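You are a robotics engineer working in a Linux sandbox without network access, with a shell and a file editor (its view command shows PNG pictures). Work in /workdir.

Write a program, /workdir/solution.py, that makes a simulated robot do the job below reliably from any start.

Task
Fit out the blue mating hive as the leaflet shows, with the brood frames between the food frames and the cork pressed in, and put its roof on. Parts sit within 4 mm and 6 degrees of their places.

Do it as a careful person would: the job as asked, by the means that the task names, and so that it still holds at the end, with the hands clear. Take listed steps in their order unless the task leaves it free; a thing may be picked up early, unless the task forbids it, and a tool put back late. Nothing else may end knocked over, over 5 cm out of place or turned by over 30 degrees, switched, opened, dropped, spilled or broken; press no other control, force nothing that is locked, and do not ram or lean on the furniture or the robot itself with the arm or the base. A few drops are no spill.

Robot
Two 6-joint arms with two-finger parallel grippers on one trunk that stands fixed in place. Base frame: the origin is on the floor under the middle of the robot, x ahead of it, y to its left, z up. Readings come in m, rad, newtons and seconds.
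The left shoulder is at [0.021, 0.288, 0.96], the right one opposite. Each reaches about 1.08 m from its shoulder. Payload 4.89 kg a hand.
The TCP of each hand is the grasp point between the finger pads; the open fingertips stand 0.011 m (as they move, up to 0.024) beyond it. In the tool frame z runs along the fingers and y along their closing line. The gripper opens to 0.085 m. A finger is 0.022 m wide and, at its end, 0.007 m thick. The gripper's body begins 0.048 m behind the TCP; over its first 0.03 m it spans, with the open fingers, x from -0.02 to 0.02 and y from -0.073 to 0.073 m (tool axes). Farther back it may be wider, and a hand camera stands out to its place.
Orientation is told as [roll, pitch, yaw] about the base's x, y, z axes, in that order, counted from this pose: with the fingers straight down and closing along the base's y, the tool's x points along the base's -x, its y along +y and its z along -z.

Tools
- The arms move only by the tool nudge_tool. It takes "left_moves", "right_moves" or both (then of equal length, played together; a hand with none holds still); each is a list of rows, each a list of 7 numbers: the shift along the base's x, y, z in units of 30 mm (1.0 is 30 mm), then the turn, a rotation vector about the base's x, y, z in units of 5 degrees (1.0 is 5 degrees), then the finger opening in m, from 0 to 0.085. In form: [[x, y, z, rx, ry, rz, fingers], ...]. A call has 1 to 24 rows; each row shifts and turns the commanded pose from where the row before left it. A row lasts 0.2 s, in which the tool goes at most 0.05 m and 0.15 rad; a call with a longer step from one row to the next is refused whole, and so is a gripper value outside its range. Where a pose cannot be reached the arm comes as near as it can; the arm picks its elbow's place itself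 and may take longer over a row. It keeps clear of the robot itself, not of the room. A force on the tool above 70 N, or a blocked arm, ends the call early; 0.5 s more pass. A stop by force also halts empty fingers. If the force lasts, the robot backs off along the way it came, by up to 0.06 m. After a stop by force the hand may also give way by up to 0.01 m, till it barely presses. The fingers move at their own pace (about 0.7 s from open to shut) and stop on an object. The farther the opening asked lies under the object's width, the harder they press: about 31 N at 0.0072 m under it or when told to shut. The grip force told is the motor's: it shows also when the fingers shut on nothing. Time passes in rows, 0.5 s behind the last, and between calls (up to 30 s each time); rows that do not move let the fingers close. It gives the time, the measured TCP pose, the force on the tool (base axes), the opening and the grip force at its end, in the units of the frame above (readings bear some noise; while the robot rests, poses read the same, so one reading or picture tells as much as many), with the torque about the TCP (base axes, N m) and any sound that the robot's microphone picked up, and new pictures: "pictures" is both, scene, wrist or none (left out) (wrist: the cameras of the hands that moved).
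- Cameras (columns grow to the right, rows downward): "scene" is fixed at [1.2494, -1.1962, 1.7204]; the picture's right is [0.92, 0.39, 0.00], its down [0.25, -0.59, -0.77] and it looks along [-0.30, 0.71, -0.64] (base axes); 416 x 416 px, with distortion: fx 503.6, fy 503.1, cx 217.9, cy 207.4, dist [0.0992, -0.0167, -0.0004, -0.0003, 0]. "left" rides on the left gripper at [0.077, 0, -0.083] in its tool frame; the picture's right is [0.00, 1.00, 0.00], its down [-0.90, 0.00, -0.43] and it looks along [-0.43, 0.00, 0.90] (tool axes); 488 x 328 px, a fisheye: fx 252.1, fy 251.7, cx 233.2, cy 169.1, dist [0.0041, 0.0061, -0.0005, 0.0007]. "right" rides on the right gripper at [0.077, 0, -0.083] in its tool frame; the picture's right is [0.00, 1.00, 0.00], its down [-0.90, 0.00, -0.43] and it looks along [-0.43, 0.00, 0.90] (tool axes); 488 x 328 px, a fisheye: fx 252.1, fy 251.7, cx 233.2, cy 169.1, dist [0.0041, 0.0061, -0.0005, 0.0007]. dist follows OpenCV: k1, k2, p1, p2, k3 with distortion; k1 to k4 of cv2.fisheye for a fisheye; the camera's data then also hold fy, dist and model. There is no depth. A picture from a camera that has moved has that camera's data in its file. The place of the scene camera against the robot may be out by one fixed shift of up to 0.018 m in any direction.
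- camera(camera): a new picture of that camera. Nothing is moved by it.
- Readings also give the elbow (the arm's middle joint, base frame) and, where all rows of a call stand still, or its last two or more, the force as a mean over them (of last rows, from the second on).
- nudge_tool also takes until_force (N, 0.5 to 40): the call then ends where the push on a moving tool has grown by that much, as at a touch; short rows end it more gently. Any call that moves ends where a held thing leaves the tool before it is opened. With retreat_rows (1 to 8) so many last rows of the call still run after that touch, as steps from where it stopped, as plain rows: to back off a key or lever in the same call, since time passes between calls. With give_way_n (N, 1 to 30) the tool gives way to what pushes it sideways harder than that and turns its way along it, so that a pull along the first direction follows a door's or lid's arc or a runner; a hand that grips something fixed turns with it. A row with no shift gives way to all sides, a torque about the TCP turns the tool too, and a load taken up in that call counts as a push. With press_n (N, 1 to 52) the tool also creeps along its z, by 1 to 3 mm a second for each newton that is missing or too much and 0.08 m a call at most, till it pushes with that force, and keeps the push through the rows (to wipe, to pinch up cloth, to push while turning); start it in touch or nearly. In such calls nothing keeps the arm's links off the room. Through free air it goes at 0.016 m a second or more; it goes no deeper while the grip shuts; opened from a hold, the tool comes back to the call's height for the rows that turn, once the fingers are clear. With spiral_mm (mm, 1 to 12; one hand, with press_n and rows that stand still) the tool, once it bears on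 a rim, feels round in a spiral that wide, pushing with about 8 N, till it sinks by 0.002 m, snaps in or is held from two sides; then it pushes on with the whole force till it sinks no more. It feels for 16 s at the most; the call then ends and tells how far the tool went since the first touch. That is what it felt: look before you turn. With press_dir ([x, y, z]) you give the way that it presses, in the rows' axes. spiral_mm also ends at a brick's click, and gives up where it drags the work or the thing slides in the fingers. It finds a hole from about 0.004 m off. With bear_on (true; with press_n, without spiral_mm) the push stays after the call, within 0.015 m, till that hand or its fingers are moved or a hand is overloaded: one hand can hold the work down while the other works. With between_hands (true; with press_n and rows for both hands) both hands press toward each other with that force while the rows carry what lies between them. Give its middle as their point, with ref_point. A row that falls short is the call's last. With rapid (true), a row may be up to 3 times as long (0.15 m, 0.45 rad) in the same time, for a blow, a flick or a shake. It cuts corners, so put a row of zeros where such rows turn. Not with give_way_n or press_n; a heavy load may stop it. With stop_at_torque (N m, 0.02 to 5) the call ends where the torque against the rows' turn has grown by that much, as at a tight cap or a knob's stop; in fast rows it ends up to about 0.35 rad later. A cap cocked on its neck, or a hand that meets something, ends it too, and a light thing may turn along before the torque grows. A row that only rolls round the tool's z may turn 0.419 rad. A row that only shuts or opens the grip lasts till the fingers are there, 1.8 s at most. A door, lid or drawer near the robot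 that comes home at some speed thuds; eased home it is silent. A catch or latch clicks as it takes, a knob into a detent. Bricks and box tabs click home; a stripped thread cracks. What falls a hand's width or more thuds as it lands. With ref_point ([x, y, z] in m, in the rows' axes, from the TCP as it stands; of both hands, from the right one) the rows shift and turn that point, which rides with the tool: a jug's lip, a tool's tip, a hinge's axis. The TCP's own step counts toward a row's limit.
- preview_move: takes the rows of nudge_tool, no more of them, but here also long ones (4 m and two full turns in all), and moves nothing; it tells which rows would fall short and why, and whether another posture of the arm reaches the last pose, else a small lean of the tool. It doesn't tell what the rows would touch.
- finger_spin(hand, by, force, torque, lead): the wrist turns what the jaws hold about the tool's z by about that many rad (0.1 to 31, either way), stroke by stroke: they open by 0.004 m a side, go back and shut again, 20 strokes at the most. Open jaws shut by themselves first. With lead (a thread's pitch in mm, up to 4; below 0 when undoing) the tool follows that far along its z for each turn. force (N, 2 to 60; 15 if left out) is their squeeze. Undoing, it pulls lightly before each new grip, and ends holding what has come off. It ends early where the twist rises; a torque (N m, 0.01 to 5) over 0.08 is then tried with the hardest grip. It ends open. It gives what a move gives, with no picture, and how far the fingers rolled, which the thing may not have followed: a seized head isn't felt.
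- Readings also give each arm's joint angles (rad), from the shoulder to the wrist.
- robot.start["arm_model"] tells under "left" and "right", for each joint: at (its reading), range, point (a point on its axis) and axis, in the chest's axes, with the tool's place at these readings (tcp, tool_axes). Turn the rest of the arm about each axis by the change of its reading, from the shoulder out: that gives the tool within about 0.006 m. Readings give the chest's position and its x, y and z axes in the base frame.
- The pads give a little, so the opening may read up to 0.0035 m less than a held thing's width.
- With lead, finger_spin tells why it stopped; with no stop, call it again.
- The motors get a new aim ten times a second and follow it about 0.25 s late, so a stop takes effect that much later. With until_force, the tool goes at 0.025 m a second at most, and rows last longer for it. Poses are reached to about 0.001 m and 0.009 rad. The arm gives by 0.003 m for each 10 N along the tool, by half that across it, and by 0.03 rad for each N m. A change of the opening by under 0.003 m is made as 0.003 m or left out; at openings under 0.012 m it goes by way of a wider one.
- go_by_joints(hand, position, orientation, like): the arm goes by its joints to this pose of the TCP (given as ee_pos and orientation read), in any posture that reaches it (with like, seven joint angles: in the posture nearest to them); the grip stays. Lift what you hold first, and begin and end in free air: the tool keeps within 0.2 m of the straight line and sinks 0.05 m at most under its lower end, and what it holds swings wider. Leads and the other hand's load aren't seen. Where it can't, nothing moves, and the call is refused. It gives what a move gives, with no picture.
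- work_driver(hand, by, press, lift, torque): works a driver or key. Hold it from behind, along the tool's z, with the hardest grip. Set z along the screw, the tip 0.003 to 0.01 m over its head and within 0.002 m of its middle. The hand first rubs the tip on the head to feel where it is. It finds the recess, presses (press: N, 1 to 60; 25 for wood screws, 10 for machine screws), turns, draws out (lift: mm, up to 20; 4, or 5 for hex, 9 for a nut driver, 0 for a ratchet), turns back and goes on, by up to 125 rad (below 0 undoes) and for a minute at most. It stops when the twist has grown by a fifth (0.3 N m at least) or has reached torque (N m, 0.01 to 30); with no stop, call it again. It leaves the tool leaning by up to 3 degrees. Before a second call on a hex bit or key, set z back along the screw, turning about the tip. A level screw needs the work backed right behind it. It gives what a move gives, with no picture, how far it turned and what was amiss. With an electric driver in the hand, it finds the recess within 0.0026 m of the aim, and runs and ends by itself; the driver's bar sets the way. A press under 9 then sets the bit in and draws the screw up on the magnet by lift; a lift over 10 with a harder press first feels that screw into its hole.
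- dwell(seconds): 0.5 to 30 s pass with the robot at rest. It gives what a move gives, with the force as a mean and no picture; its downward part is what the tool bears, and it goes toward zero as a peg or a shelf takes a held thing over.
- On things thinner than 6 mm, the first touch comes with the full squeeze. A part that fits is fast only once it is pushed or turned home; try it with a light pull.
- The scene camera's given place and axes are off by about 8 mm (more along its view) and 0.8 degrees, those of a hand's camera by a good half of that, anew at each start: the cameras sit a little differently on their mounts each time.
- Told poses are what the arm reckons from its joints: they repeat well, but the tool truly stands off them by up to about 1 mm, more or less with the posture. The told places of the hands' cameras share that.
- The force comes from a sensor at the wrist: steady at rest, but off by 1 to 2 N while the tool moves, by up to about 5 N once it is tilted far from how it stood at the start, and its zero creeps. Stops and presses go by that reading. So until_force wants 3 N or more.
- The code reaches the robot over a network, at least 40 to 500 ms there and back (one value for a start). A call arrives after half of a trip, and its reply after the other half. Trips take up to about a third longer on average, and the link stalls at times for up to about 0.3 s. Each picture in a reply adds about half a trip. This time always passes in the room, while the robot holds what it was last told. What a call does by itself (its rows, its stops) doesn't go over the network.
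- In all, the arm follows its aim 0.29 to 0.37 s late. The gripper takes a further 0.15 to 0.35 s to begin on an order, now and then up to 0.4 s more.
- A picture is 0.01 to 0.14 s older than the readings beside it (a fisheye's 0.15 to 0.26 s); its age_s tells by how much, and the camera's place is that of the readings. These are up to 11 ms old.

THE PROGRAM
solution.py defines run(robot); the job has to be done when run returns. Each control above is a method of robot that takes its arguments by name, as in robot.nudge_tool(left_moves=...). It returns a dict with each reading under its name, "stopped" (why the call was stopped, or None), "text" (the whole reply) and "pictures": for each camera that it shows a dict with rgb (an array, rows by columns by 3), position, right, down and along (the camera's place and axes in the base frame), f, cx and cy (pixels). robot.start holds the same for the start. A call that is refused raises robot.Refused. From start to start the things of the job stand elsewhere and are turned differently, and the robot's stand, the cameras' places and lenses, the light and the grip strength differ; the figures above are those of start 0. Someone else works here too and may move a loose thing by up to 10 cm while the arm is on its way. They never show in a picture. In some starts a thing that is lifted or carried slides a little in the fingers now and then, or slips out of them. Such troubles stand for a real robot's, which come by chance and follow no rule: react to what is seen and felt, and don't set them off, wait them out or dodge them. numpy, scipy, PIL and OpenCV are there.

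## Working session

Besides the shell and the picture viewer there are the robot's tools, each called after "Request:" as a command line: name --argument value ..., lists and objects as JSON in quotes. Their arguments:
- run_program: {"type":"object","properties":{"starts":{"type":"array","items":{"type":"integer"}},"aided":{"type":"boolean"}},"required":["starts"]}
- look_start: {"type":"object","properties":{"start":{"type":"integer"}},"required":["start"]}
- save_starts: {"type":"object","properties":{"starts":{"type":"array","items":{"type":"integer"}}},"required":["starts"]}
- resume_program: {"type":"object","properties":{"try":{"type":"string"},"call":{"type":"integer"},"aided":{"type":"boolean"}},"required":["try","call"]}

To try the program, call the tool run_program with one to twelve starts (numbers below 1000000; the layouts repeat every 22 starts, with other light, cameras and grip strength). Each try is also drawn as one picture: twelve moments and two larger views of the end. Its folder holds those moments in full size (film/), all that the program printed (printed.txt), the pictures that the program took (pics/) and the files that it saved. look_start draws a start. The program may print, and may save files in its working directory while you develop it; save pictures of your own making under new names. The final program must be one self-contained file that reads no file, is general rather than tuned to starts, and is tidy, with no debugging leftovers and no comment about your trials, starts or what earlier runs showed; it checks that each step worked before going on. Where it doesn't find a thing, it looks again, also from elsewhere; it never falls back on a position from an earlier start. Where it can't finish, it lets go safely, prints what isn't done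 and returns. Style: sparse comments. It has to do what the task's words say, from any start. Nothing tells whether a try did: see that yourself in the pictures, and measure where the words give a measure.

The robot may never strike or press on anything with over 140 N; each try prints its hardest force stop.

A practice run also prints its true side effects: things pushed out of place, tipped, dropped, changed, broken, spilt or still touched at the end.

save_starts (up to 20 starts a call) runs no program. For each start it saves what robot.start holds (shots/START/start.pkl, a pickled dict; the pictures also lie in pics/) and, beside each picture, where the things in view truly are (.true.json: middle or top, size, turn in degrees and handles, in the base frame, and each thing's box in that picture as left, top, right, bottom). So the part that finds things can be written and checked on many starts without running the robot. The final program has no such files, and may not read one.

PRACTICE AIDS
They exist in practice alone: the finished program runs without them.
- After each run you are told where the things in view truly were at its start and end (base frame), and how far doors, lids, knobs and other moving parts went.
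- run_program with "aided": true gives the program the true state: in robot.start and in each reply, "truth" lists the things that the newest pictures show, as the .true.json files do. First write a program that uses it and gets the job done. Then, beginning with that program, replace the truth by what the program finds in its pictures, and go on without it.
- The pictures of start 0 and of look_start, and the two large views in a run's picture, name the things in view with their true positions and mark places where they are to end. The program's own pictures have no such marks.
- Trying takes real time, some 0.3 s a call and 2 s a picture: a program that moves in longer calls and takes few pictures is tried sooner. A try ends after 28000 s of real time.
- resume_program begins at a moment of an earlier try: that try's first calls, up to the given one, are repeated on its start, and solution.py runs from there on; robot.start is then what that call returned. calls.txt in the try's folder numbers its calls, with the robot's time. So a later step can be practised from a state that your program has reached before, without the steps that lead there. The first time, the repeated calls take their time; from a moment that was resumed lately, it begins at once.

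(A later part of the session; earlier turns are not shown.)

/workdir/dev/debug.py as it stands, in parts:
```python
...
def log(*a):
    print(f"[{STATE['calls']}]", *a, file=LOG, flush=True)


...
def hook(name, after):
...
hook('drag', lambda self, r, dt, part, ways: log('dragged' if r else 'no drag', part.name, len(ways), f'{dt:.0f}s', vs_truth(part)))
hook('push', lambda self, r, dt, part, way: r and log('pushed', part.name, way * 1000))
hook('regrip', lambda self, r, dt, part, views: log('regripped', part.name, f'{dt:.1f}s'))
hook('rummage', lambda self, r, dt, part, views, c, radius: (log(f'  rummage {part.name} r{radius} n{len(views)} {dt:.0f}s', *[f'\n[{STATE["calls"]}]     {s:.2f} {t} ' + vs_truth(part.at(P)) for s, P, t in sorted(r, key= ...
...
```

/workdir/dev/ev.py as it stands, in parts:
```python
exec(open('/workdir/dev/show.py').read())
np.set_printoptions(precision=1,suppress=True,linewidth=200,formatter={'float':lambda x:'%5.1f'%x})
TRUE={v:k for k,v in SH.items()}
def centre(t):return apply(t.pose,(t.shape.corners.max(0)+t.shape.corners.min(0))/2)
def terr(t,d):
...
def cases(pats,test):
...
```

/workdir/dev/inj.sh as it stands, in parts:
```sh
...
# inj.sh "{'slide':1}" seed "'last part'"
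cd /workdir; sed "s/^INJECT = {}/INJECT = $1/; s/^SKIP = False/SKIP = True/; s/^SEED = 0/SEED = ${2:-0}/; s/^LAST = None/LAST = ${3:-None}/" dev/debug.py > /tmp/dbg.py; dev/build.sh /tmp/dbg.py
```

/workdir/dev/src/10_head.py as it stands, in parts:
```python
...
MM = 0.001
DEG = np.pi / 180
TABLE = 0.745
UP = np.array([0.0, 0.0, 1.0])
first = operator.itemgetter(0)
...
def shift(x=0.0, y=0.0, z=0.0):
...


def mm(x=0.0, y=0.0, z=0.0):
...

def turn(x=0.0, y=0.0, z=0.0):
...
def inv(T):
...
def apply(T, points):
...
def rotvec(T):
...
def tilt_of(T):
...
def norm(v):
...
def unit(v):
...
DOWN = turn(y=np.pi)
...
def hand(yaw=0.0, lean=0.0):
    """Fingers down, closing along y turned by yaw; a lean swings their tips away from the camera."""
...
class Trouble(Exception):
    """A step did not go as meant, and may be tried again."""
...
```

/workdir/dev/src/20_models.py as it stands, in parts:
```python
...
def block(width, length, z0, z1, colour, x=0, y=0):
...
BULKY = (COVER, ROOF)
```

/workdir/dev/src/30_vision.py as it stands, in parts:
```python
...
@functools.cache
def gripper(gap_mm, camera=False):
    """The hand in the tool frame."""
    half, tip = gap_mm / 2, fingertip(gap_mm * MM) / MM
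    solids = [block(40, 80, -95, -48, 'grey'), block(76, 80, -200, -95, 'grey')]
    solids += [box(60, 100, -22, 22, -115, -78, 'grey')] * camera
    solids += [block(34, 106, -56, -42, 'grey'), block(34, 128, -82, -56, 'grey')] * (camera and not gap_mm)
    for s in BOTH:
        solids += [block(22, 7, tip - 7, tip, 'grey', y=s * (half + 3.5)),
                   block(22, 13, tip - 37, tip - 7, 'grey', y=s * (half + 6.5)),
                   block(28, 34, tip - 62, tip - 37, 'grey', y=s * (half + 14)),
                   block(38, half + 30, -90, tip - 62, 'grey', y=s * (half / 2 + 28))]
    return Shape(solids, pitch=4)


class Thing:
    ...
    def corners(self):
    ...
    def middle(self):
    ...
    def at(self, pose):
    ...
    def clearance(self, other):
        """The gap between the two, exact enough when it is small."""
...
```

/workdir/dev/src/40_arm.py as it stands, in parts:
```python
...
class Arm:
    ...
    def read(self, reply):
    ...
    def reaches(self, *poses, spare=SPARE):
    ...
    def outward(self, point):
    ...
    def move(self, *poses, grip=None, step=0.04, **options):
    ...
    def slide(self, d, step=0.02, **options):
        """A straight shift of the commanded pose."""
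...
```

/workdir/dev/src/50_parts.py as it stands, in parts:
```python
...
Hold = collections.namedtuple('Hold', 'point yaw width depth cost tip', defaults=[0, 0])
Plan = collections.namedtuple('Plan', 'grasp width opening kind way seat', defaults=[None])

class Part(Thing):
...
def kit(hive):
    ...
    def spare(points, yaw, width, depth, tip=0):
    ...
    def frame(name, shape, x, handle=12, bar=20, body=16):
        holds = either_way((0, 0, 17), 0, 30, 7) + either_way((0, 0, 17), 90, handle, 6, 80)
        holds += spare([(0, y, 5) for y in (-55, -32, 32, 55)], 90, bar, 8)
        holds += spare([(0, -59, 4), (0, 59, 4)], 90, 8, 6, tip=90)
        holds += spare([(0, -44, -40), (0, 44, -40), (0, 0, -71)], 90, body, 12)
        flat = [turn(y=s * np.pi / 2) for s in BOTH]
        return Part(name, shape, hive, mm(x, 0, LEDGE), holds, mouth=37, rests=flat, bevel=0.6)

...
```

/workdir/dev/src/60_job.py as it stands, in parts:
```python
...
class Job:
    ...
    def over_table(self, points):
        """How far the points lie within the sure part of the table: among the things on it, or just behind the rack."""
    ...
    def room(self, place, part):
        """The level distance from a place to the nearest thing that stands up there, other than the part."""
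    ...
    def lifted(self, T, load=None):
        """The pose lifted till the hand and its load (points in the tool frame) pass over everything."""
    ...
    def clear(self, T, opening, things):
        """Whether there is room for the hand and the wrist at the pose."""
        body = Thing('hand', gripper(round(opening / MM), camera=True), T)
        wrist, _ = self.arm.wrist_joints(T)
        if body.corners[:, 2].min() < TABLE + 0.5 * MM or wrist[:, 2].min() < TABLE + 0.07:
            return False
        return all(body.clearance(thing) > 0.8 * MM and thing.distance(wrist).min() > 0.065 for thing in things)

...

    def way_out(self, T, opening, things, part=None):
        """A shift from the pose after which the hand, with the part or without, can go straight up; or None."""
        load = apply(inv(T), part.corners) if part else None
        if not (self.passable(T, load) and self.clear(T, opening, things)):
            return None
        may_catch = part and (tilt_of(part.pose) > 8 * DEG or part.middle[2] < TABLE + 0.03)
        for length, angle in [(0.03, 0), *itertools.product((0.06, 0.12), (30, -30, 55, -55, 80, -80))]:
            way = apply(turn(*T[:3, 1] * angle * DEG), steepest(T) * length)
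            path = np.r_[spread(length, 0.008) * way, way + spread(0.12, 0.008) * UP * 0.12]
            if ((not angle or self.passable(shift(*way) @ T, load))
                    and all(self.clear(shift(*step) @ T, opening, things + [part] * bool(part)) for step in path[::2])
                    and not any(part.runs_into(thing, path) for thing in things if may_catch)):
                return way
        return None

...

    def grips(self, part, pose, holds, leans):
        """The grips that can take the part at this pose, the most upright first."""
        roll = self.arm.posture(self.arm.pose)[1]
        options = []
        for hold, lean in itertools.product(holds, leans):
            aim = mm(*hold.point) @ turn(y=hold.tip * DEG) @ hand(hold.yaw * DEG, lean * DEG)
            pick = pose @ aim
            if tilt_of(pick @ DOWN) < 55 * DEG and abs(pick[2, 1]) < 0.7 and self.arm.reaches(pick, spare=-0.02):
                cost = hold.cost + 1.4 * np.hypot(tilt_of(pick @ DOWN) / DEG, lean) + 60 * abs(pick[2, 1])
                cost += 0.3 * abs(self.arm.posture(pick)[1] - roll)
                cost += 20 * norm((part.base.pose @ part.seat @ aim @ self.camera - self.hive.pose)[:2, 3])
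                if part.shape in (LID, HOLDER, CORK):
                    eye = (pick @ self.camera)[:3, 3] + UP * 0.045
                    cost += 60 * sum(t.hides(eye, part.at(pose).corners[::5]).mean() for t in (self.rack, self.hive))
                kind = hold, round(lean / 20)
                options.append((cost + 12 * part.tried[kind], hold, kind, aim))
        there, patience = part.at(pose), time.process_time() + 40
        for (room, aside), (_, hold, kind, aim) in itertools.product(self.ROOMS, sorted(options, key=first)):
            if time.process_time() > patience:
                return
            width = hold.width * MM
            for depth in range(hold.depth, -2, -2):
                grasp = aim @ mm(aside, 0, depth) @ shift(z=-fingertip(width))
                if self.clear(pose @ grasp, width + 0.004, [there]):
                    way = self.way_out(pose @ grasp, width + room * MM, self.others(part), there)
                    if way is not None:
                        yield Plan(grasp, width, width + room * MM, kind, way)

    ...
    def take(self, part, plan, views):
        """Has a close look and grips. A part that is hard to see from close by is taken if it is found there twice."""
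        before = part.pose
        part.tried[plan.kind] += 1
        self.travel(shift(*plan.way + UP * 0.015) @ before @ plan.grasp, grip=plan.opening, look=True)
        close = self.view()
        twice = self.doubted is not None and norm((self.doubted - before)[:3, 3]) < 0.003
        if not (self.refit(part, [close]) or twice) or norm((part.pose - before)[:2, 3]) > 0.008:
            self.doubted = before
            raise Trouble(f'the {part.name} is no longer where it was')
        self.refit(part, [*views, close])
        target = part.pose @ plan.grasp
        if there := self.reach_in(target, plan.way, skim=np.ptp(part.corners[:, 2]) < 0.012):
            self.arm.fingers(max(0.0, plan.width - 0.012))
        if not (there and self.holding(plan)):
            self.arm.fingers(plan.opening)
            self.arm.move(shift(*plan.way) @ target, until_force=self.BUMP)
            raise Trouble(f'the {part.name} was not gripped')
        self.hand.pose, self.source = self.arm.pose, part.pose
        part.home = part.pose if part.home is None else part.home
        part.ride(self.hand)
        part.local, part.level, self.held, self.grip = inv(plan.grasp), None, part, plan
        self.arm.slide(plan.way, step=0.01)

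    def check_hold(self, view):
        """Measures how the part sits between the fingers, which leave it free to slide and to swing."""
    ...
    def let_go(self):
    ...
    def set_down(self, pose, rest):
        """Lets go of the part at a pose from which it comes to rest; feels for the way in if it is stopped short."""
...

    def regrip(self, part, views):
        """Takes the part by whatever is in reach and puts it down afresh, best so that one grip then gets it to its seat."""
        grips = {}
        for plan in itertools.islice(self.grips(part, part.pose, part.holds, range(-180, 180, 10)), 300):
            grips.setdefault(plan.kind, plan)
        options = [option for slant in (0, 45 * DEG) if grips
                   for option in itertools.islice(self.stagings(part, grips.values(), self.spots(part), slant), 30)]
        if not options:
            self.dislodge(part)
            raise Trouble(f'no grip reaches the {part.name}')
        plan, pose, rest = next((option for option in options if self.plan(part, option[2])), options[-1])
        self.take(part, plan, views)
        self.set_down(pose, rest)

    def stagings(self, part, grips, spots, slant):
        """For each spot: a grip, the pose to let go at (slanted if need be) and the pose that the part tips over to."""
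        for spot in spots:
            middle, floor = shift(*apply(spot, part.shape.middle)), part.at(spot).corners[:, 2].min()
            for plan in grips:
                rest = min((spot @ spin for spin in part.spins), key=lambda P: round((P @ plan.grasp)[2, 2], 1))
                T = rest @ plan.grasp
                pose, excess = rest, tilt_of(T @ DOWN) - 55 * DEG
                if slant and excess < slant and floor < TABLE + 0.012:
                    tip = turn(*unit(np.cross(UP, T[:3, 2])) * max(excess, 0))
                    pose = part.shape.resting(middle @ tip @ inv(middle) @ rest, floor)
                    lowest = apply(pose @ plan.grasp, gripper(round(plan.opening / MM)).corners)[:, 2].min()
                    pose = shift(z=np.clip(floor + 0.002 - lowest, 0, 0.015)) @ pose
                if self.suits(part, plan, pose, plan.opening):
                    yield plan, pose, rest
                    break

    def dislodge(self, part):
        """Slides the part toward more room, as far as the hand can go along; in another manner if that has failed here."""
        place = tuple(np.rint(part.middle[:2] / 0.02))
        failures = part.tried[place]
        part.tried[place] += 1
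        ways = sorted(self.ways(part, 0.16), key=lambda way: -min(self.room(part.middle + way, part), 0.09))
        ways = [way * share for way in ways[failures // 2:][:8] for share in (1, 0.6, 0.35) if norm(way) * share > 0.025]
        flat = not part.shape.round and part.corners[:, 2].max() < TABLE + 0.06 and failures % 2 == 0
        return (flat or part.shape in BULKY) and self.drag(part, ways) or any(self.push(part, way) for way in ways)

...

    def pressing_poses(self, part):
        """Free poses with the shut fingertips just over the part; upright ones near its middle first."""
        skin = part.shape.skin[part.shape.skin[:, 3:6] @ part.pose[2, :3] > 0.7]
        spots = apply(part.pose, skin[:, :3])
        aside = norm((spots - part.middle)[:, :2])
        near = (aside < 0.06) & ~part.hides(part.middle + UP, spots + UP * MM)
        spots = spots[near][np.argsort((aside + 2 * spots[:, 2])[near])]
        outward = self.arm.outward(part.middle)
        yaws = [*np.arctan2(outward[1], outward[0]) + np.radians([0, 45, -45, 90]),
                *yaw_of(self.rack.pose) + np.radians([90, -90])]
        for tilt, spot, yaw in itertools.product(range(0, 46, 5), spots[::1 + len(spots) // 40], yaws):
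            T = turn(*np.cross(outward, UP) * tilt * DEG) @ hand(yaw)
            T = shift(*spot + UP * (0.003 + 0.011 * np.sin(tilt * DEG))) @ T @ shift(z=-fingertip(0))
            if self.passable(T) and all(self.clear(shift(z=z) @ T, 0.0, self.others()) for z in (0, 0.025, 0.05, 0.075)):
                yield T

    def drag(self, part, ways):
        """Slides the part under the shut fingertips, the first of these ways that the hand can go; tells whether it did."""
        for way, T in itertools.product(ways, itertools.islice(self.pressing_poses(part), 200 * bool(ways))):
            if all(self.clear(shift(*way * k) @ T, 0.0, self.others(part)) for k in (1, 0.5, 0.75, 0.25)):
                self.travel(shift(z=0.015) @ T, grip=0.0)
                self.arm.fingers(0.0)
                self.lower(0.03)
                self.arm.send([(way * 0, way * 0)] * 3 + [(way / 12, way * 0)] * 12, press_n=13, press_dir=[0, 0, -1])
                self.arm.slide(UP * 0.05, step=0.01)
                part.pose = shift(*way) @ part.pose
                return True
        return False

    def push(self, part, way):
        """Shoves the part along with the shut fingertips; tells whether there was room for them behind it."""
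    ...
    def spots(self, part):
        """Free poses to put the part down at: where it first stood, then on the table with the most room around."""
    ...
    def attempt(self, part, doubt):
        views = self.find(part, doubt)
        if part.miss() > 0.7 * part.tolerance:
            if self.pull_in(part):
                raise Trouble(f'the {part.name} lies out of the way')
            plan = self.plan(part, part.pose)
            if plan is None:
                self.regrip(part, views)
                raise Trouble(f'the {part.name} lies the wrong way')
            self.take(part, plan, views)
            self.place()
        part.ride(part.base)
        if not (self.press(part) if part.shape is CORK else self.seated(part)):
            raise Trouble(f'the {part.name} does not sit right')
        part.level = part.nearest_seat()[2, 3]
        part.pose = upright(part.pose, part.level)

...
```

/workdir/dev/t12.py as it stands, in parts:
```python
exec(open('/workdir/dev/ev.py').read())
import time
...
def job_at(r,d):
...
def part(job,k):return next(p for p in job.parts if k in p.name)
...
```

View /workdir/view/m.png

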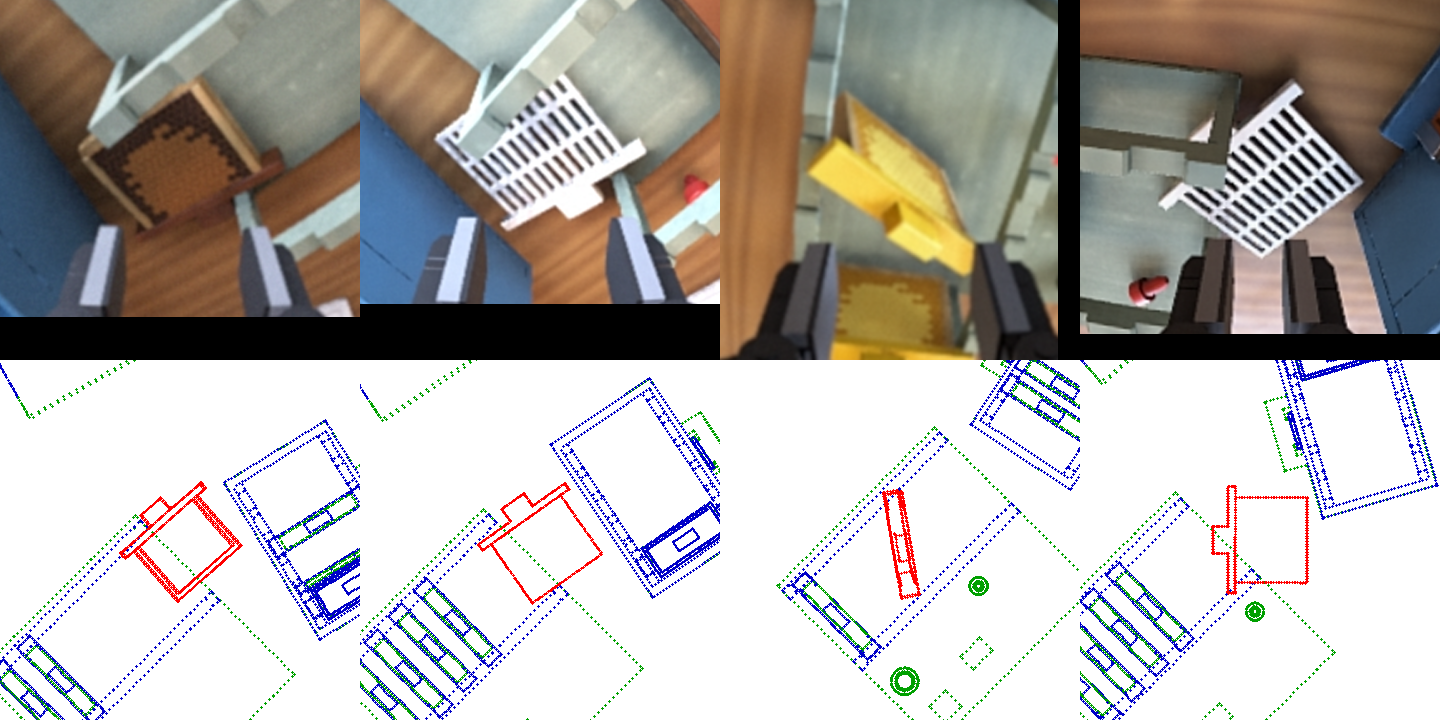

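```bash
cd /workdir; python3 - <<'E'
import sys
sys.path.insert(0,'/workdir/dev'); from ed import sub
sub('30',("[block(34, 106, -56, -42, 'grey'), block(34, 128, -82, -56, 'grey')] * (camera and not gap_mm)","[block(30, 104, -56, -44, 'grey'), block(30, 126, -82, -56, 'grey')] * whole"),
("def gripper(gap_mm, camera=False):\n    \"\"\"The hand in the tool frame.\"\"\"","def gripper(gap_mm, whole=False):\n    \"\"\"The hand in the tool frame; if whole, with its camera and the links that stand out when it is nearly shut.\"\"\""),
("'grey')] * camera","'grey')] * whole"))
sub('50',("'grasp width opening kind way seat', defaults=[None])","'grasp width opening kind way seat windings', defaults=[None, ()])"))
sub('60',("gripper(round(opening / MM), camera=True)","gripper(round(opening / MM), whole=True)"),
("    def way_out(self, T, opening, things, part=None):","    def way_out(self, T, opening, things, part=None, may_catch=False):"),
("""        may_catch = part and (tilt_of(part.pose) > 8 * DEG or part.middle[2] < TABLE + 0.03)
""",""),
("""    def grips(self, part, pose, holds, leans):
        \"\"\"The grips that can take the part at this pose, the most upright first.\"\"\"
""","""    def grips(self, part, pose, holds, leans, straight=True):
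        \"\"\"The grips that can take the part at this pose, and lift it out straight if asked; the most upright first.\"\"\"
"""),
("""        there, patience = part.at(pose), time.process_time() + 40
""","""        there, patience = part.at(pose), time.process_time() + 20
        may_catch = straight and (tilt_of(pose) > 8 * DEG or there.middle[2] < TABLE + 0.03)
"""),
("width + room * MM, self.others(part), there)","width + room * MM, self.others(part), there, may_catch)"),
("""        self.arm.slide(plan.way, step=0.01)

""","""        if not plan.windings:
            return self.arm.slide(plan.way, step=0.01)
        self.arm.move(*(self.hand.pose @ bend for bend in plan.windings), step=0.01, until_force=1.5 * self.BUMP)
        if self.arm.stopped:
            self.let_go()
            raise Trouble(f'the {part.name} is caught')

"""),
("""        grips = {}
        for plan in itertools.islice(self.grips(part, part.pose, part.holds, range(-180, 180, 10)), 300):
            grips.setdefault(plan.kind, plan)
        options = [option for slant in (0, 45 * DEG) if grips
                   for option in itertools.islice(self.stagings(part, grips.values(), self.spots(part), slant), 30)]
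        if not options:
            self.dislodge(part)
            raise Trouble(f'no grip reaches the {part.name}')
""","""        def kinds(straight):
            grips = {}
            for plan in itertools.islice(self.grips(part, part.pose, part.holds, range(-180, 180, 10), straight), 300):
                grips.setdefault(plan.kind, plan)
            return [plan for plan in grips.values() if part.tried[plan.kind] < 3]

        def staged(grips):
            return [option for slant in (0, 45 * DEG) if grips
                    for option in itertools.islice(self.stagings(part, grips, self.spots(part), slant), 30)]

        place = tuple(np.rint(part.middle[:2] / 0.02))
        failures = part.tried[place]
        part.tried[place] += 1
        options = staged(kinds(True))
        if not options and (failures % 2 or not self.dislodge(part, failures // 2)):
            wound = (self.wind_out(part, plan, failures) for plan in kinds(False)[:10])
            options = next(filter(None, (staged([plan]) for plan in wound if plan)), None)
        if not options:
            raise Trouble(f'no grip reaches the {part.name}')
"""),
('''    def dislodge(self, part):
        """Slides the part toward more room, as far as the hand can go along; in another manner if that has failed here."""
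        place = tuple(np.rint(part.middle[:2] / 0.02))
        failures = part.tried[place]
        part.tried[place] += 1
''','''    def wind_out(self, part, plan, seed):
        """The plan with bends, found at random, that lead the gripped part out from under what would catch it; or None."""
        start, others, rng = part.pose @ plan.grasp, self.others(part), np.random.default_rng(seed)
        gaps = {other: min(MM, part.clearance(other) - MM / 2) for other in others}
        floor = part.corners[:, 2].min() - MM / 2

        def free(T):
            there = part.at(T @ inv(plan.grasp))
            return (there.corners[:, 2].min() > floor and all(there.clearance(other) > gap for other, gap in gaps.items())
                    and self.arm.reaches(T) and self.clear(T, plan.width, others))

        def advanced(T, step, count):
            for _ in range(count):
                if not free(ahead := shift(*step[:3]) @ T @ turn(*step[3:])):
                    break
                T = ahead
            return T

        paths, patience = [[advanced(start, np.r_[UP * 0.004, 0, 0, 0], 3)]], time.process_time() + 8
        while time.process_time() < patience:
            path = max((paths[k] for k in rng.integers(len(paths), size=2)), key=lambda path: path[-1][2, 3] - 0.01 * len(path))
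            step = unit(rng.normal(size=6) + [0, 0, 0.5, 0, 0, 0]) * np.repeat([0.006, 0.08], 3)
            bend = advanced(path[-1], step, 8)
            if bend is not path[-1]:
                top = advanced(bend, np.r_[UP * 0.008, 0, 0, 0], 30)
                if top[2, 3] > self.lifted(top, apply(inv(plan.grasp), part.shape.corners))[2, 3] - 0.02:
                    return plan._replace(windings=[inv(start) @ T for T in (*path, bend)])
                paths.append([*path, bend])
        return None

    def dislodge(self, part, failures):
        """Slides the part toward more room, as far as the hand can go along; in another manner after each failure."""
'''))
sub('debug.py',("hook('push',","hook('wind_out', lambda self, r, dt, part, plan, s: log('wind', r and len(r.windings), plan.kind, f'{dt:.0f}s'))\nhook('push',"))
E
cat > dev/t36.py <<'E'
__name__='x';exec(open('/workdir/dev/t12.py').read())
for a in sys.argv[1:]:
    n,c,k=a.split(':');r=Run(n);d=r.get(int(c),'found');job=job_at(r,d);p=part(job,k);p.tumbled=True
    def kinds(st):
        G={}
        for g in itertools.islice(job.grips(p,p.pose,p.holds,range(-180,180,10),st),300):G.setdefault(g.kind,g)
        return list(G.values())
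    t=time.time();S=kinds(True);t1=time.time();L=kinds(False);print(a,'strict',len(S),'%.0fs'%(t1-t),'loose',len(L),'%.0fs'%(time.time()-t1),flush=True)
    for g in S[:3]:print('   S',tuple(g.kind[0]),g.kind[1],g.way*1000)
    for g in L[:4]:
        t=time.time();w=job.wind_out(p,g,0);print('   L',tuple(g.kind[0]),g.kind[1],'->',w and len(w.windings),w and '%.0f deg'%(norm(rotvec(w.windings[-1]))/DEG),'%.1fs'%(time.time()-t),flush=True)
E
(timeout 170 python3 dev/t36.py 042_start215:244:"second brood" 042_start217:102:excluder 037_start193:253:"second food" > /tmp/a.txt 2>&1 &); timeout 170 python3 dev/t36.py 042_start221:207:"first food" 042_start222:114:excluder 042_start223:134:excluder 2>&1 | cut -c1-200; cat /tmp/a.txt | cut -c1-200
```

```text
042_start221:207:first food strict 0 21s loose 41 5s
   L ((0, 0, 17), 180, 30, 7, 0, 0) 0 -> 2 20 deg 0.1s
   L ((0, 0, 17), 0, 30, 7, 0, 0) 0 -> 2 18 deg 0.1s
   L ((0, 0, 17), 180, 30, 7, 0, 0) -1 -> 4 24 deg 0.1s
   L ((0, 0, 17), 0, 30, 7, 0, 0) 1 -> 2 18 deg 0.1s
042_start222:114:excluder strict 0 7s loose 2 3s
   L ((0, -59, 4), 90, 8, 6, 100, 90) 8 -> None None 8.1s
   L ((0, -59, 4), 90, 8, 6, 100, 90) -9 -> None None 8.0s
042_start223:134:excluder strict 3 2s loose 3 2s
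   S ((0, -59, 4), 270, 8, 6, 100, 90) 8 [  0.0  -1.1  30.0]
   S ((0, -59, 4), 270, 8, 6, 100, 90) -9 [  0.0  -1.1  30.0]
   S ((0, -59, 4), 90, 8, 6, 100, 90) -9 [  0.0  -1.1  30.0]
   L ((0, -59, 4), 270, 8, 6, 100, 90) 8 -> 2 5 deg 0.1s
   L ((0, -59, 4), 270, 8, 6, 100, 90) -9 -> 2 2 deg 0.2s
   L ((0, -59, 4), 90, 8, 6, 100, 90) -9 -> 2 5 deg 0.1s
042_start215:244:second brood strict 1 2s loose 1 2s
   S ((0, -59, 4), 270, 8, 6, 100, 90) 8 [ -0.3  -0.2  30.0]
   L ((0, -59, 4), 270, 8, 6, 100, 90) 8 -> 3 16 deg 0.1s
042_start217:102:excluder strict 0 1s loose 0 1s
037_start193:253:second food strict 0 2s loose 0 2s
```

```bash
cd /workdir; python3 - <<'E'
import sys
sys.path.insert(0,'/workdir/dev'); from ed import sub
sub('50',("spare([(0, -59, 4), (0, 59, 4)]","spare([(0, -62, 4), (0, 62, 4)]"))
s=open('/workdir/dev/src/60_job.py').read()
a=s.index('    def regrip(self');b=s.index('    def stagings(self')
s=s[:a]+'''    def loosen(self, part, views):
        """Brings a part that no grip gets to its seat into a better lie; where it stays put, by other means each time."""
        place = tuple(np.rint(part.middle[:2] / 0.02))
        failures = part.tried[place]
        part.tried[place] += 1

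        def wind():
            wound = (self.wind_out(part, plan, failures) for plan in self.any_grips(part, straight=False)[:6])
            return any(self.regrip(part, views, [plan]) for plan in wound if plan)

        means = [lambda: self.dislodge(part, self.ways(part, 0.16), failures // 3), wind,
                 lambda: self.dislodge(part, self.ways(part, 0.12, brushing=True), failures // 3)]
        return (self.regrip(part, views, self.any_grips(part, straight=True))
                or any(means[(failures + k) % 3]() for k in range(3)))

    def any_grips(self, part, straight):
        """One grip of each kind that is in reach and has not failed too often."""
        grips = {}
        for plan in itertools.islice(self.grips(part, part.pose, part.holds, range(-180, 180, 10), straight), 300):
            grips.setdefault(plan.kind, plan)
        return [plan for plan in grips.values() if part.tried[plan.kind] < 3]

    def regrip(self, part, views, grips):
        """Takes the part and puts it down afresh, best so that one grip then gets it to its seat; tells whether it did."""
        options = [option for slant in (0, 45 * DEG) if grips
                   for option in itertools.islice(self.stagings(part, grips, self.spots(part), slant), 30)]
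        if options:
            plan, pose, rest = next((option for option in options if self.plan(part, option[2])), options[-1])
            self.take(part, plan, views)
            self.set_down(pose, rest)
        return bool(options)

'''+s[b:]
a=s.index('    def dislodge(self');b=s.index('    def pressing_poses(self')
s=s[:a]+'''    def dislodge(self, part, ways, failures):
        """Slides the part toward more room, as far as the hand can go along; in another manner after each failure."""
        ways = sorted(ways, key=lambda way: -min(self.room(part.middle + way, part), 0.09))[failures:][:8]
        ways = [way * share for way in ways for share in (1, 0.6, 0.35) if norm(way) * share > 0.025]
        flat = not part.shape.round and part.corners[:, 2].max() < TABLE + 0.06 and failures % 2 == 0
        return (flat or part.shape in BULKY) and self.drag(part, ways) or any(self.push(part, way) for way in ways)

    def ways(self, part, longest, brushing=False):
        """Ways to slide a part, the short ones and those toward the robot first; if it may brush past things, it ends free."""
        inward, margin = -self.arm.outward(part.middle), 0.015 if part.shape in BULKY else 0.002
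        gaps = {other: min(margin, part.at(mm(z=4) @ part.pose).clearance(other) - MM) for other in self.others(part)}
        for length, angle in itertools.product((0.04, 0.06, 0.09, 0.12, 0.16), sorted(range(-160, 181, 20), key=abs)):
            way = apply(turn(z=angle * DEG), inward * length)
            if length <= longest and self.over_table(part.middle + way) > min(0.05, self.over_table(part.middle)) and all(
                    part.at(shift(*way * k + UP * 0.004) @ part.pose).clearance(other) > gap
                    for k in ([1] if brushing else [1, 0.75, 0.5, 0.25]) for other, gap in gaps.items()):
                yield way

'''+s[b:]
open('/workdir/dev/src/60_job.py','w').write(s)
sub('60',("""                self.regrip(part, views)
                raise Trouble(f'the {part.name} lies the wrong way')
""","""                moved = self.loosen(part, views)
                raise Trouble(f'the {part.name} lies the wrong way' if moved else f'no grip reaches the {part.name}')
"""),
("np.radians([90, -90])]","np.radians([90, -90, 0, 180])]"),("200 * bool(ways)","300 * bool(ways)"))
sub('debug.py',("hook('regrip', lambda self, r, dt, part, views: log(","hook('regrip', lambda self, r, dt, part, views, g: r and log("))
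E
cat > dev/t37.py <<'E'
__name__='x';exec(open('/workdir/dev/t12.py').read())
class Acted(Exception):pass
for a in sys.argv[1:]:
    n,c,k=a.split(':');r=Run(n);d=r.get(int(c),'found');job=job_at(r,d);p=part(job,k);p.tumbled=True;P0=p.pose;R=job.rack.pose[:3,:3]
    def take(part,plan,views):raise Acted(f'take {tuple(plan.kind[0])} {plan.kind[1]} bends {len(plan.windings)}')
    def travel(T,**k):
        f=sys._getframe(1);raise Acted(f"{f.f_code.co_name} way {(f.f_locals['way']@R*1000)[:2]} hand {(inv(job.rack.pose)@T)[:3,3]*1000} tilt {int(tilt_of(T@DOWN)/DEG)}")
    job.take,job.travel=take,travel;print(a,apply(inv(job.rack.pose),p.middle)*1000)
    for i in range(3):
        t=time.time()
        try:o=job.loosen(p,[])
        except Acted as e:o=e
        print('  ',i,o,'%.0fs'%(time.time()-t),flush=True)
        if o is False:break
E
(timeout 200 python3 dev/t37.py 042_start215:244:"second brood" 042_start217:102:excluder 037_start193:253:"second food" > /tmp/a.txt 2>&1 &); timeout 200 python3 dev/t37.py  042_start222:114:excluder 042_start221:207:"first food" 2>&1 | cut -c1-200; cat /tmp/a.txt | cut -c1-200
```

```text
042_start222:114:excluder [153.6  21.7   8.6]
   0 take ((0, -62, 4), 90, 8, 6, 100, 90) 8 bends 6 20s
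   1 drag way [ 32.6 -115.5] hand [156.1  23.5  53.1] tilt 0 39s
   2 drag way [ 32.6 -115.5] hand [156.1  23.5  53.1] tilt 0 19s
042_start221:207:first food [  8.3  64.1  66.5]
   0 take ((0, 0, 17), 180, 30, 7, 0, 0) 0 bends 2 38s
   1 take ((0, 0, 17), 180, 30, 7, 0, 0) 0 bends 4 30s
042_start215:244:second brood [140.1  70.7  15.6]
   0 drag way [ 44.6 111.4] hand [149.0  60.4  63.4] tilt 0 9s
   1 drag way [ 44.6 111.4] hand [149.0  60.4  63.4] tilt 0 12s
   2 drag way [ 44.6 111.4] hand [149.0  60.4  63.4] tilt 0 9s
042_start217:102:excluder [144.3  56.5   9.0]
   0 drag way [ 15.1 119.0] hand [147.4  55.7  53.3] tilt 0 17s
   1 drag way [ 15.1 119.0] hand [147.4  55.7  53.3] tilt 0 18s
   2 drag way [ 15.1 119.0] hand [147.4  55.7  53.3] tilt 0 14s
037_start193:253:second food [152.7  68.3  14.3]
   0 drag way [ 46.9 110.5] hand [156.2  71.0  63.2] tilt 0 18s
   1 drag way [ 46.9 110.5] hand [156.2  71.0  63.2] tilt 0 19s
   2 drag way [ 46.9 110.5] hand [156.2  71.0  63.2] tilt 0 15s
```

```bash
cd /workdir && ls dev dev/src dev/old && wc -l dev/src/*.py && cat dev/build.sh && timeout 500 python3 dev/t23.py '031*' | tail -5
```

```text
dev:
ba.py
base0.py
bias.py
build.sh
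cam.py
collect.py
debug.py
dims.py
ed.py
ev.py
fits.pkl
inj.sh
lg.sh
m.py
mont.py
mounts.pkl
old
ortho.py
p.py
pickerr.py
plans.py
scores.py
sheet.py
shim.py
show.py
src
sum.py
t1.py
t10.py
t11.py
t12.py
t13.py
t14.py
t15.py
t16.py
t17.py
t18.py
t19.py
t2.py
t20.py
t21.py
t22.py
t23.py
t24.py
t25.py
t26.py
t27.py
t28.py
t29.py
t3.py
t30.py
t31.py
t32.py
t33.py
t34.py
t35.py
t36.py
t37.py
t4.py
t5.py
t6.py
t7.py
t8.py
t9.py
truth.py
v.py
x13.npy
x15.npy
z.py

dev/old:
src_020
src_021
src_023
src_024
src_025
src_027
src_029b
src_031
src_037b
src_039
src_042

dev/src:
10_head.py
20_models.py
30_vision.py
40_arm.py
50_parts.py
60_job.py
   93 dev/src/10_head.py
  143 dev/src/20_models.py
  316 dev/src/30_vision.py
  103 dev/src/40_arm.py
   96 dev/src/50_parts.py
  855 dev/src/60_job.py
 1606 total
#!/bin/bash
cd /workdir; cat dev/src/[0-8]*.py $@ > solution.py; python3 -m py_compile solution.py && wc -l solution.py
031_start168 191 queen cell holder up 25 3s tilt 74 [ -0.0  -0.0  30.0]
Counter({'up': 144}) 28.051958322525024
```

```bash
cd /workdir && cat dev/src/10_head.py dev/src/20_models.py
```

```text
"""Fits out the blue mating hive in the leaflet's order, with the right arm and its hand camera."""
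import collections
import contextlib
import copy
import functools
import itertools
import operator
import time

import cv2
import numpy as np
from scipy.spatial import ConvexHull
from scipy.spatial.transform import Rotation

MM = 0.001
DEG = np.pi / 180
TABLE = 0.745
UP = np.array([0.0, 0.0, 1.0])
first = operator.itemgetter(0)


# ---------------------------------------------------------------- poses (4 x 4 matrices)

def shift(x=0.0, y=0.0, z=0.0):
    T = np.eye(4)
    T[:3, 3] = x, y, z
    return T


def mm(x=0.0, y=0.0, z=0.0):
    return shift(x * MM, y * MM, z * MM)


def turn(x=0.0, y=0.0, z=0.0):
    T = np.eye(4)
    T[:3, :3] = Rotation.from_rotvec([x, y, z]).as_matrix()
    return T


def inv(T):
    U = np.eye(4)
    U[:3, :3] = T[:3, :3].T
    U[:3, 3] = -T[:3, :3].T @ T[:3, 3]
    return U


def apply(T, points):
    return np.asarray(points) @ T[:3, :3].T + T[:3, 3]


def rotvec(T):
    return Rotation.from_matrix(T[:3, :3]).as_rotvec()


def yaw_of(T):
    return np.arctan2(T[1, 0] - T[0, 1], T[0, 0] + T[1, 1])


def tilt_of(T):
    return np.arccos(np.clip(T[2, 2], -1, 1))


def wrap(angle):
    return (angle + np.pi) % (2 * np.pi) - np.pi


def norm(v):
    return np.linalg.norm(v, axis=-1)


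def unit(v):
    return v / np.maximum(norm(v), 1e-12)[..., None]


def upright(T, z=TABLE):
    return shift(*T[:2, 3], z) @ turn(z=yaw_of(T))


DOWN = turn(y=np.pi)
FLAT = [shift(z=TABLE)]


def hand(yaw=0.0, lean=0.0):
    """Fingers down, closing along y turned by yaw; a lean swings their tips away from the camera."""
    return turn(z=yaw) @ turn(y=-lean) @ DOWN


class Trouble(Exception):
    """A step did not go as meant, and may be tried again."""


class Hopeless(Exception):
    """Nothing is left to try."""


# ---------------------------------------------------------------- shapes (given in mm)

def box(x0, x1, y0, y1, z0, z1, colour):
    outline = np.array([[x0, y0], [x1, y0], [x1, y1], [x0, y1]], float)
    return np.c_[outline, [z0] * 4] * MM, np.c_[outline, [z1] * 4] * MM, colour


def block(width, length, z0, z1, colour, x=0, y=0):
    return box(x - width / 2, x + width / 2, y - length / 2, y + length / 2, z0, z1, colour)


def cone(d0, d1, z0, z1, colour, x=0, y=0, sides=24):
    angle = np.arange(sides) * 2 * np.pi / sides
    ring = np.c_[np.cos(angle), np.sin(angle)] / (1 + np.cos(np.pi / sides))
    return (np.c_[ring * d0 + [x, y], [z0] * sides] * MM, np.c_[ring * d1 + [x, y], [z1] * sides] * MM, colour)


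def spread(length, pitch):
    n = max(1, round(length / pitch))
    return (np.arange(n)[:, None] + 0.5) / n


class Shape:
    """Convex solids, with points on their edges and faces. Holes are (x, y, z, diameter) in a top face."""

    def __init__(self, solids, holes=(), pitch=3.0, round_=False):
        self.round = round_
        self.pitch = pitch = pitch * MM
        planes, edges, skin = [], [], []
        for low, high, colour in solids:
            low2, high2 = np.roll(low, -1, 0), np.roll(high, -1, 0)
            sides = unit(np.cross(low2 - low, high - low))
            planes.append(np.r_[np.c_[sides, (sides * low).sum(1)], [[0, 0, -1, -low[0, 2]], [0, 0, 1, high[0, 2]]]])
            code = list(COLOURS).index(colour)
            faces = [(a, b, d, c, n) for a, b, c, d, n in zip(low, low2, high2, high, sides)]
            for ring, n in ((low, -UP), (high, UP)):
                middle = ring.mean(0)
                faces += ([(*ring[[0, 1, 3, 2]], n)] if len(ring) == 4 else
                          [(middle, middle, a, b, n) for a, b in zip(ring, np.roll(ring, -1, 0))])
            for a, b, c, d, n in faces:
                for t in spread(norm(c - a), 2 * pitch):
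                    p, q = a + t * (c - a), b + t * (d - b)
                    skin += [[*point, *n, code] for point in p + spread(norm(q - p), 2 * pitch) * (q - p)]
            for i, n in enumerate(sides):
                for a, b, m in ((low[i], low2[i], -UP), (high[i], high2[i], UP), (low[i], high[i], sides[i - 1])):
                    edges += [[*p, *unit(b - a), *n, *m, code] for p in a + spread(norm(b - a), pitch) * (b - a)]
        most = max(map(len, planes))
        self.planes = np.array([np.resize(p, (most, 4)) for p in planes])
        self.corners = np.concatenate([np.r_[low, high] for low, high, _ in solids])
        self.middle = (self.corners.min(0) + self.corners.max(0)) / 2
        self.radius = norm(self.corners - self.middle).max()

        edges, skin = np.array(edges), np.array(skin)
        n, m = edges[:, 6:9], edges[:, 9:12]
        buried = np.any([self.distance(edges[:, :3] + 0.2 * MM * unit(d)) < 0 for d in (n + m, n - m, m - n)], 0)
        edges, skin = edges[~buried], skin[self.distance(skin[:, :3] + 0.2 * MM * skin[:, 3:6]) > 0]
        for x, y, z, diameter in holes:
            middle = np.array([x, y, z]) * MM
            out = np.array([[np.cos(a), np.sin(a), 0] for a in np.arange(24) * np.pi / 12])
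            edges = np.r_[edges, [[*(middle + r * diameter * MM / 2), *np.cross(UP, r), *-r, *UP, code] for r in out]]
            skin = skin[norm((skin[:, :3] - middle)[:, :2]) > diameter * MM / 2 + pitch]
        self.edges, self.skin = edges, skin

    def distance(self, points):
        """Distance from the solids, never overstated; below zero inside."""
        return (np.tensordot(points, self.planes[..., :3], (-1, -1)) - self.planes[..., 3]).max(-1).min(-1)

    def gap(self, points):
        """The least distance of the points, if it is under 0.02."""
        near = ((points > self.corners.min(0) - 0.02) & (points < self.corners.max(0) + 0.02)).all(1)
        return self.distance(points[near]).min(initial=0.02)

    def hides(self, eye, points):
        """Which points lie behind the solids as seen from the eye."""
        room = self.planes[..., 3] - self.planes[..., :3] @ eye
        rate = np.tensordot(points - eye, self.planes[..., :3], (-1, -1))
        reach = room / np.where(rate == 0, 1e-12, rate)
        enter = np.where(rate < 0, reach, 0).max(-1)
        leave = np.where(rate >= 0, reach, 1).min(-1)
        return ((leave - enter) * norm(points - eye)[:, None] > 0.3 * MM).any(-1)

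    def from_above(self, up):
        """Some of the face points and outline points that show from this direction."""
        rises = np.sort([self.edges[:, 6:9] @ up, self.edges[:, 9:12] @ up], 0)
        skin = self.skin[self.skin[:, 3:6] @ up > 0.4]
        edges = self.edges[(rises[1] > 0.1) & (rises[0] < 0.1) & (abs(self.edges[:, 3:6] @ up) < 0.8)]
        shown = [marks[~self.hides(up * 10, marks[:, :3])] for marks in (skin, edges)]
        return [np.random.default_rng(0).permutation(marks)[:60] for marks in shown]

    def resting(self, T, height):
        """The pose moved up or down till the shape's lowest corner is at this height."""
        return shift(z=height - apply(T, self.corners)[:, 2].min()) @ T


# Ranges of hue (degrees) and saturation, and how much the colour pales in glare.
COLOURS = {'blue': (198, 222, 0.22, 1, 0), 'green': (105, 150, 0.28, 1, 1), 'yellow': (34, 53, 0.52, 1, 0),
           'brown': (12, 22, 0.38, 0.8, 0), 'orange': (15, 26, 0.62, 1, 1), 'red': (-5, 9, 0.48, 1, 0),
           'wood': (29, 38, 0.27, 0.5, 0.5), 'cork': (28, 37, 0.35, 0.6, 0.2), 'comb': (15, 70, 0, 1, 0),
           'grey': (0, 360, 0, 0.3, 0)}

BOARD, RIM, LEDGE, RAIL = 8, 128, 98, 94
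RACK_SLOTS = (-102.5, -63.5, -24.5, 14.5, 49.5, 95.5)
BOTH = (-1, 1)


def frame_shape(colour):
    return Shape([block(20, 118, 0, 8, colour), block(11.6, 29.4, 8, 25, colour), block(13.5, 82, -68, 0, 'comb'),
                  block(16, 82, -74, -68, 'comb')] + [block(16, 6, -74, 0, 'comb', y=43.7 * s) for s in BOTH])


HIVE = Shape([block(10, 132, 0, RIM, 'blue', x=97 * s) for s in BOTH]
             + [block(184, 6, 0, RIM, 'blue', y=63 * s) for s in BOTH]
             + [block(184, 10, 0, LEDGE, 'blue', y=55 * s) for s in BOTH]
             + [block(184, 100, 0, 10, 'blue'), block(80, 26, 0, 8, 'blue', y=-79)]
             + [block(6, 5.5, 8, 42, 'grey', x=24 * s, y=-68.75) for s in BOTH]
             + [block(12, 3, 8, 42, 'grey', x=21 * s, y=-73) for s in BOTH]
             + [box(x0, x1, 55 * s - 5, 55 * s + 5, LEDGE, 105, 'grey') for s in BOTH for x0, x1 in
                ((-92, -80), (-58, -48.5), (-37, -32.5), (-9.7, -1.5), (21.2, 29.5), (52, 60.5), (82.6, 92))], pitch=4)
RACK = Shape([block(248, 250, 0, BOARD, 'grey'), block(30, 20, BOARD, 20, 'grey', x=-21.5, y=-85),
              block(25, 25, BOARD, 28, 'grey', x=-88, y=-102)]
             + [block(248, 13, 85, 100, 'grey', y=y) for y in (-1.5, 110.5)]
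             + [block(10, 10, BOARD, 85, 'grey', x=119 * s, y=y) for s in BOTH for y in (-1.5, 110.5)], pitch=6)
LOADED_RACK = Shape([block(248, 250, 0, BOARD, 'grey'), block(38, 92, 34, 102, 'green', x=RACK_SLOTS[-1], y=54.5)]
                    + [block(20, 118, RAIL, 102, colour, x=x, y=54.5)
                       for x, colour in zip(RACK_SLOTS, ('yellow', 'yellow', 'brown', 'brown'))], pitch=6)
LEAFLET = Shape([(block(420, 3, 0, 0, 'grey')[0], block(420, 3, 265, 265, 'grey', y=135)[0], 'grey')], pitch=8)
SLIDE = Shape([block(40.2, 4, 0, 50, 'orange'), block(28, 4, 50, 66, 'orange')], pitch=1.5)
FEEDER = Shape([block(3, 92, -60, 8, 'green', x=17.5 * s) for s in BOTH]
               + [block(32, 3, -60, 8, 'green', y=44.5 * s) for s in BOTH]
               + [block(20, 13, 0, 8, 'green', y=52.5 * s) for s in BOTH] + [block(32, 86, -60, -57, 'green')])
LID = Shape([block(38, 92, 0, 3, 'green'), block(12, 26, 3, 18, 'green'), block(30, 84, -5, 0, 'green')], pitch=2)
EXCLUDER = Shape([block(8.4, 118, 0, 8, 'grey'), block(8.4, 30, 8, 25, 'grey'), block(4.4, 95, -80, 0, 'grey')])
BROOD = frame_shape('brown')
FOOD = frame_shape('yellow')
COVER = Shape([block(204, 132, 0, 7, 'wood'), block(182, 118, -4, 0, 'wood'), block(43.5, 13.4, 7, 21, 'wood')],
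              holes=[(-60, 0, 7, 22), (56.2, 32, 7, 12)], pitch=4)
HOLDER = Shape([cone(19.5, 19.5, 0, 11, 'red'), cone(11, 11, -15, 0, 'red'), cone(6.6, 11, -21, -15, 'red')],
               pitch=1.5, round_=True)
CORK = Shape([cone(29.8, 29.8, 0, 11, 'cork'), cone(18, 22, -8, 0, 'cork')], pitch=1.5, round_=True)
ROOF = Shape([block(223, 151, 0, 38, 'grey'), block(58, 14, 38, 58, 'wood')], pitch=4)
BULKY = (COVER, ROOF)
```

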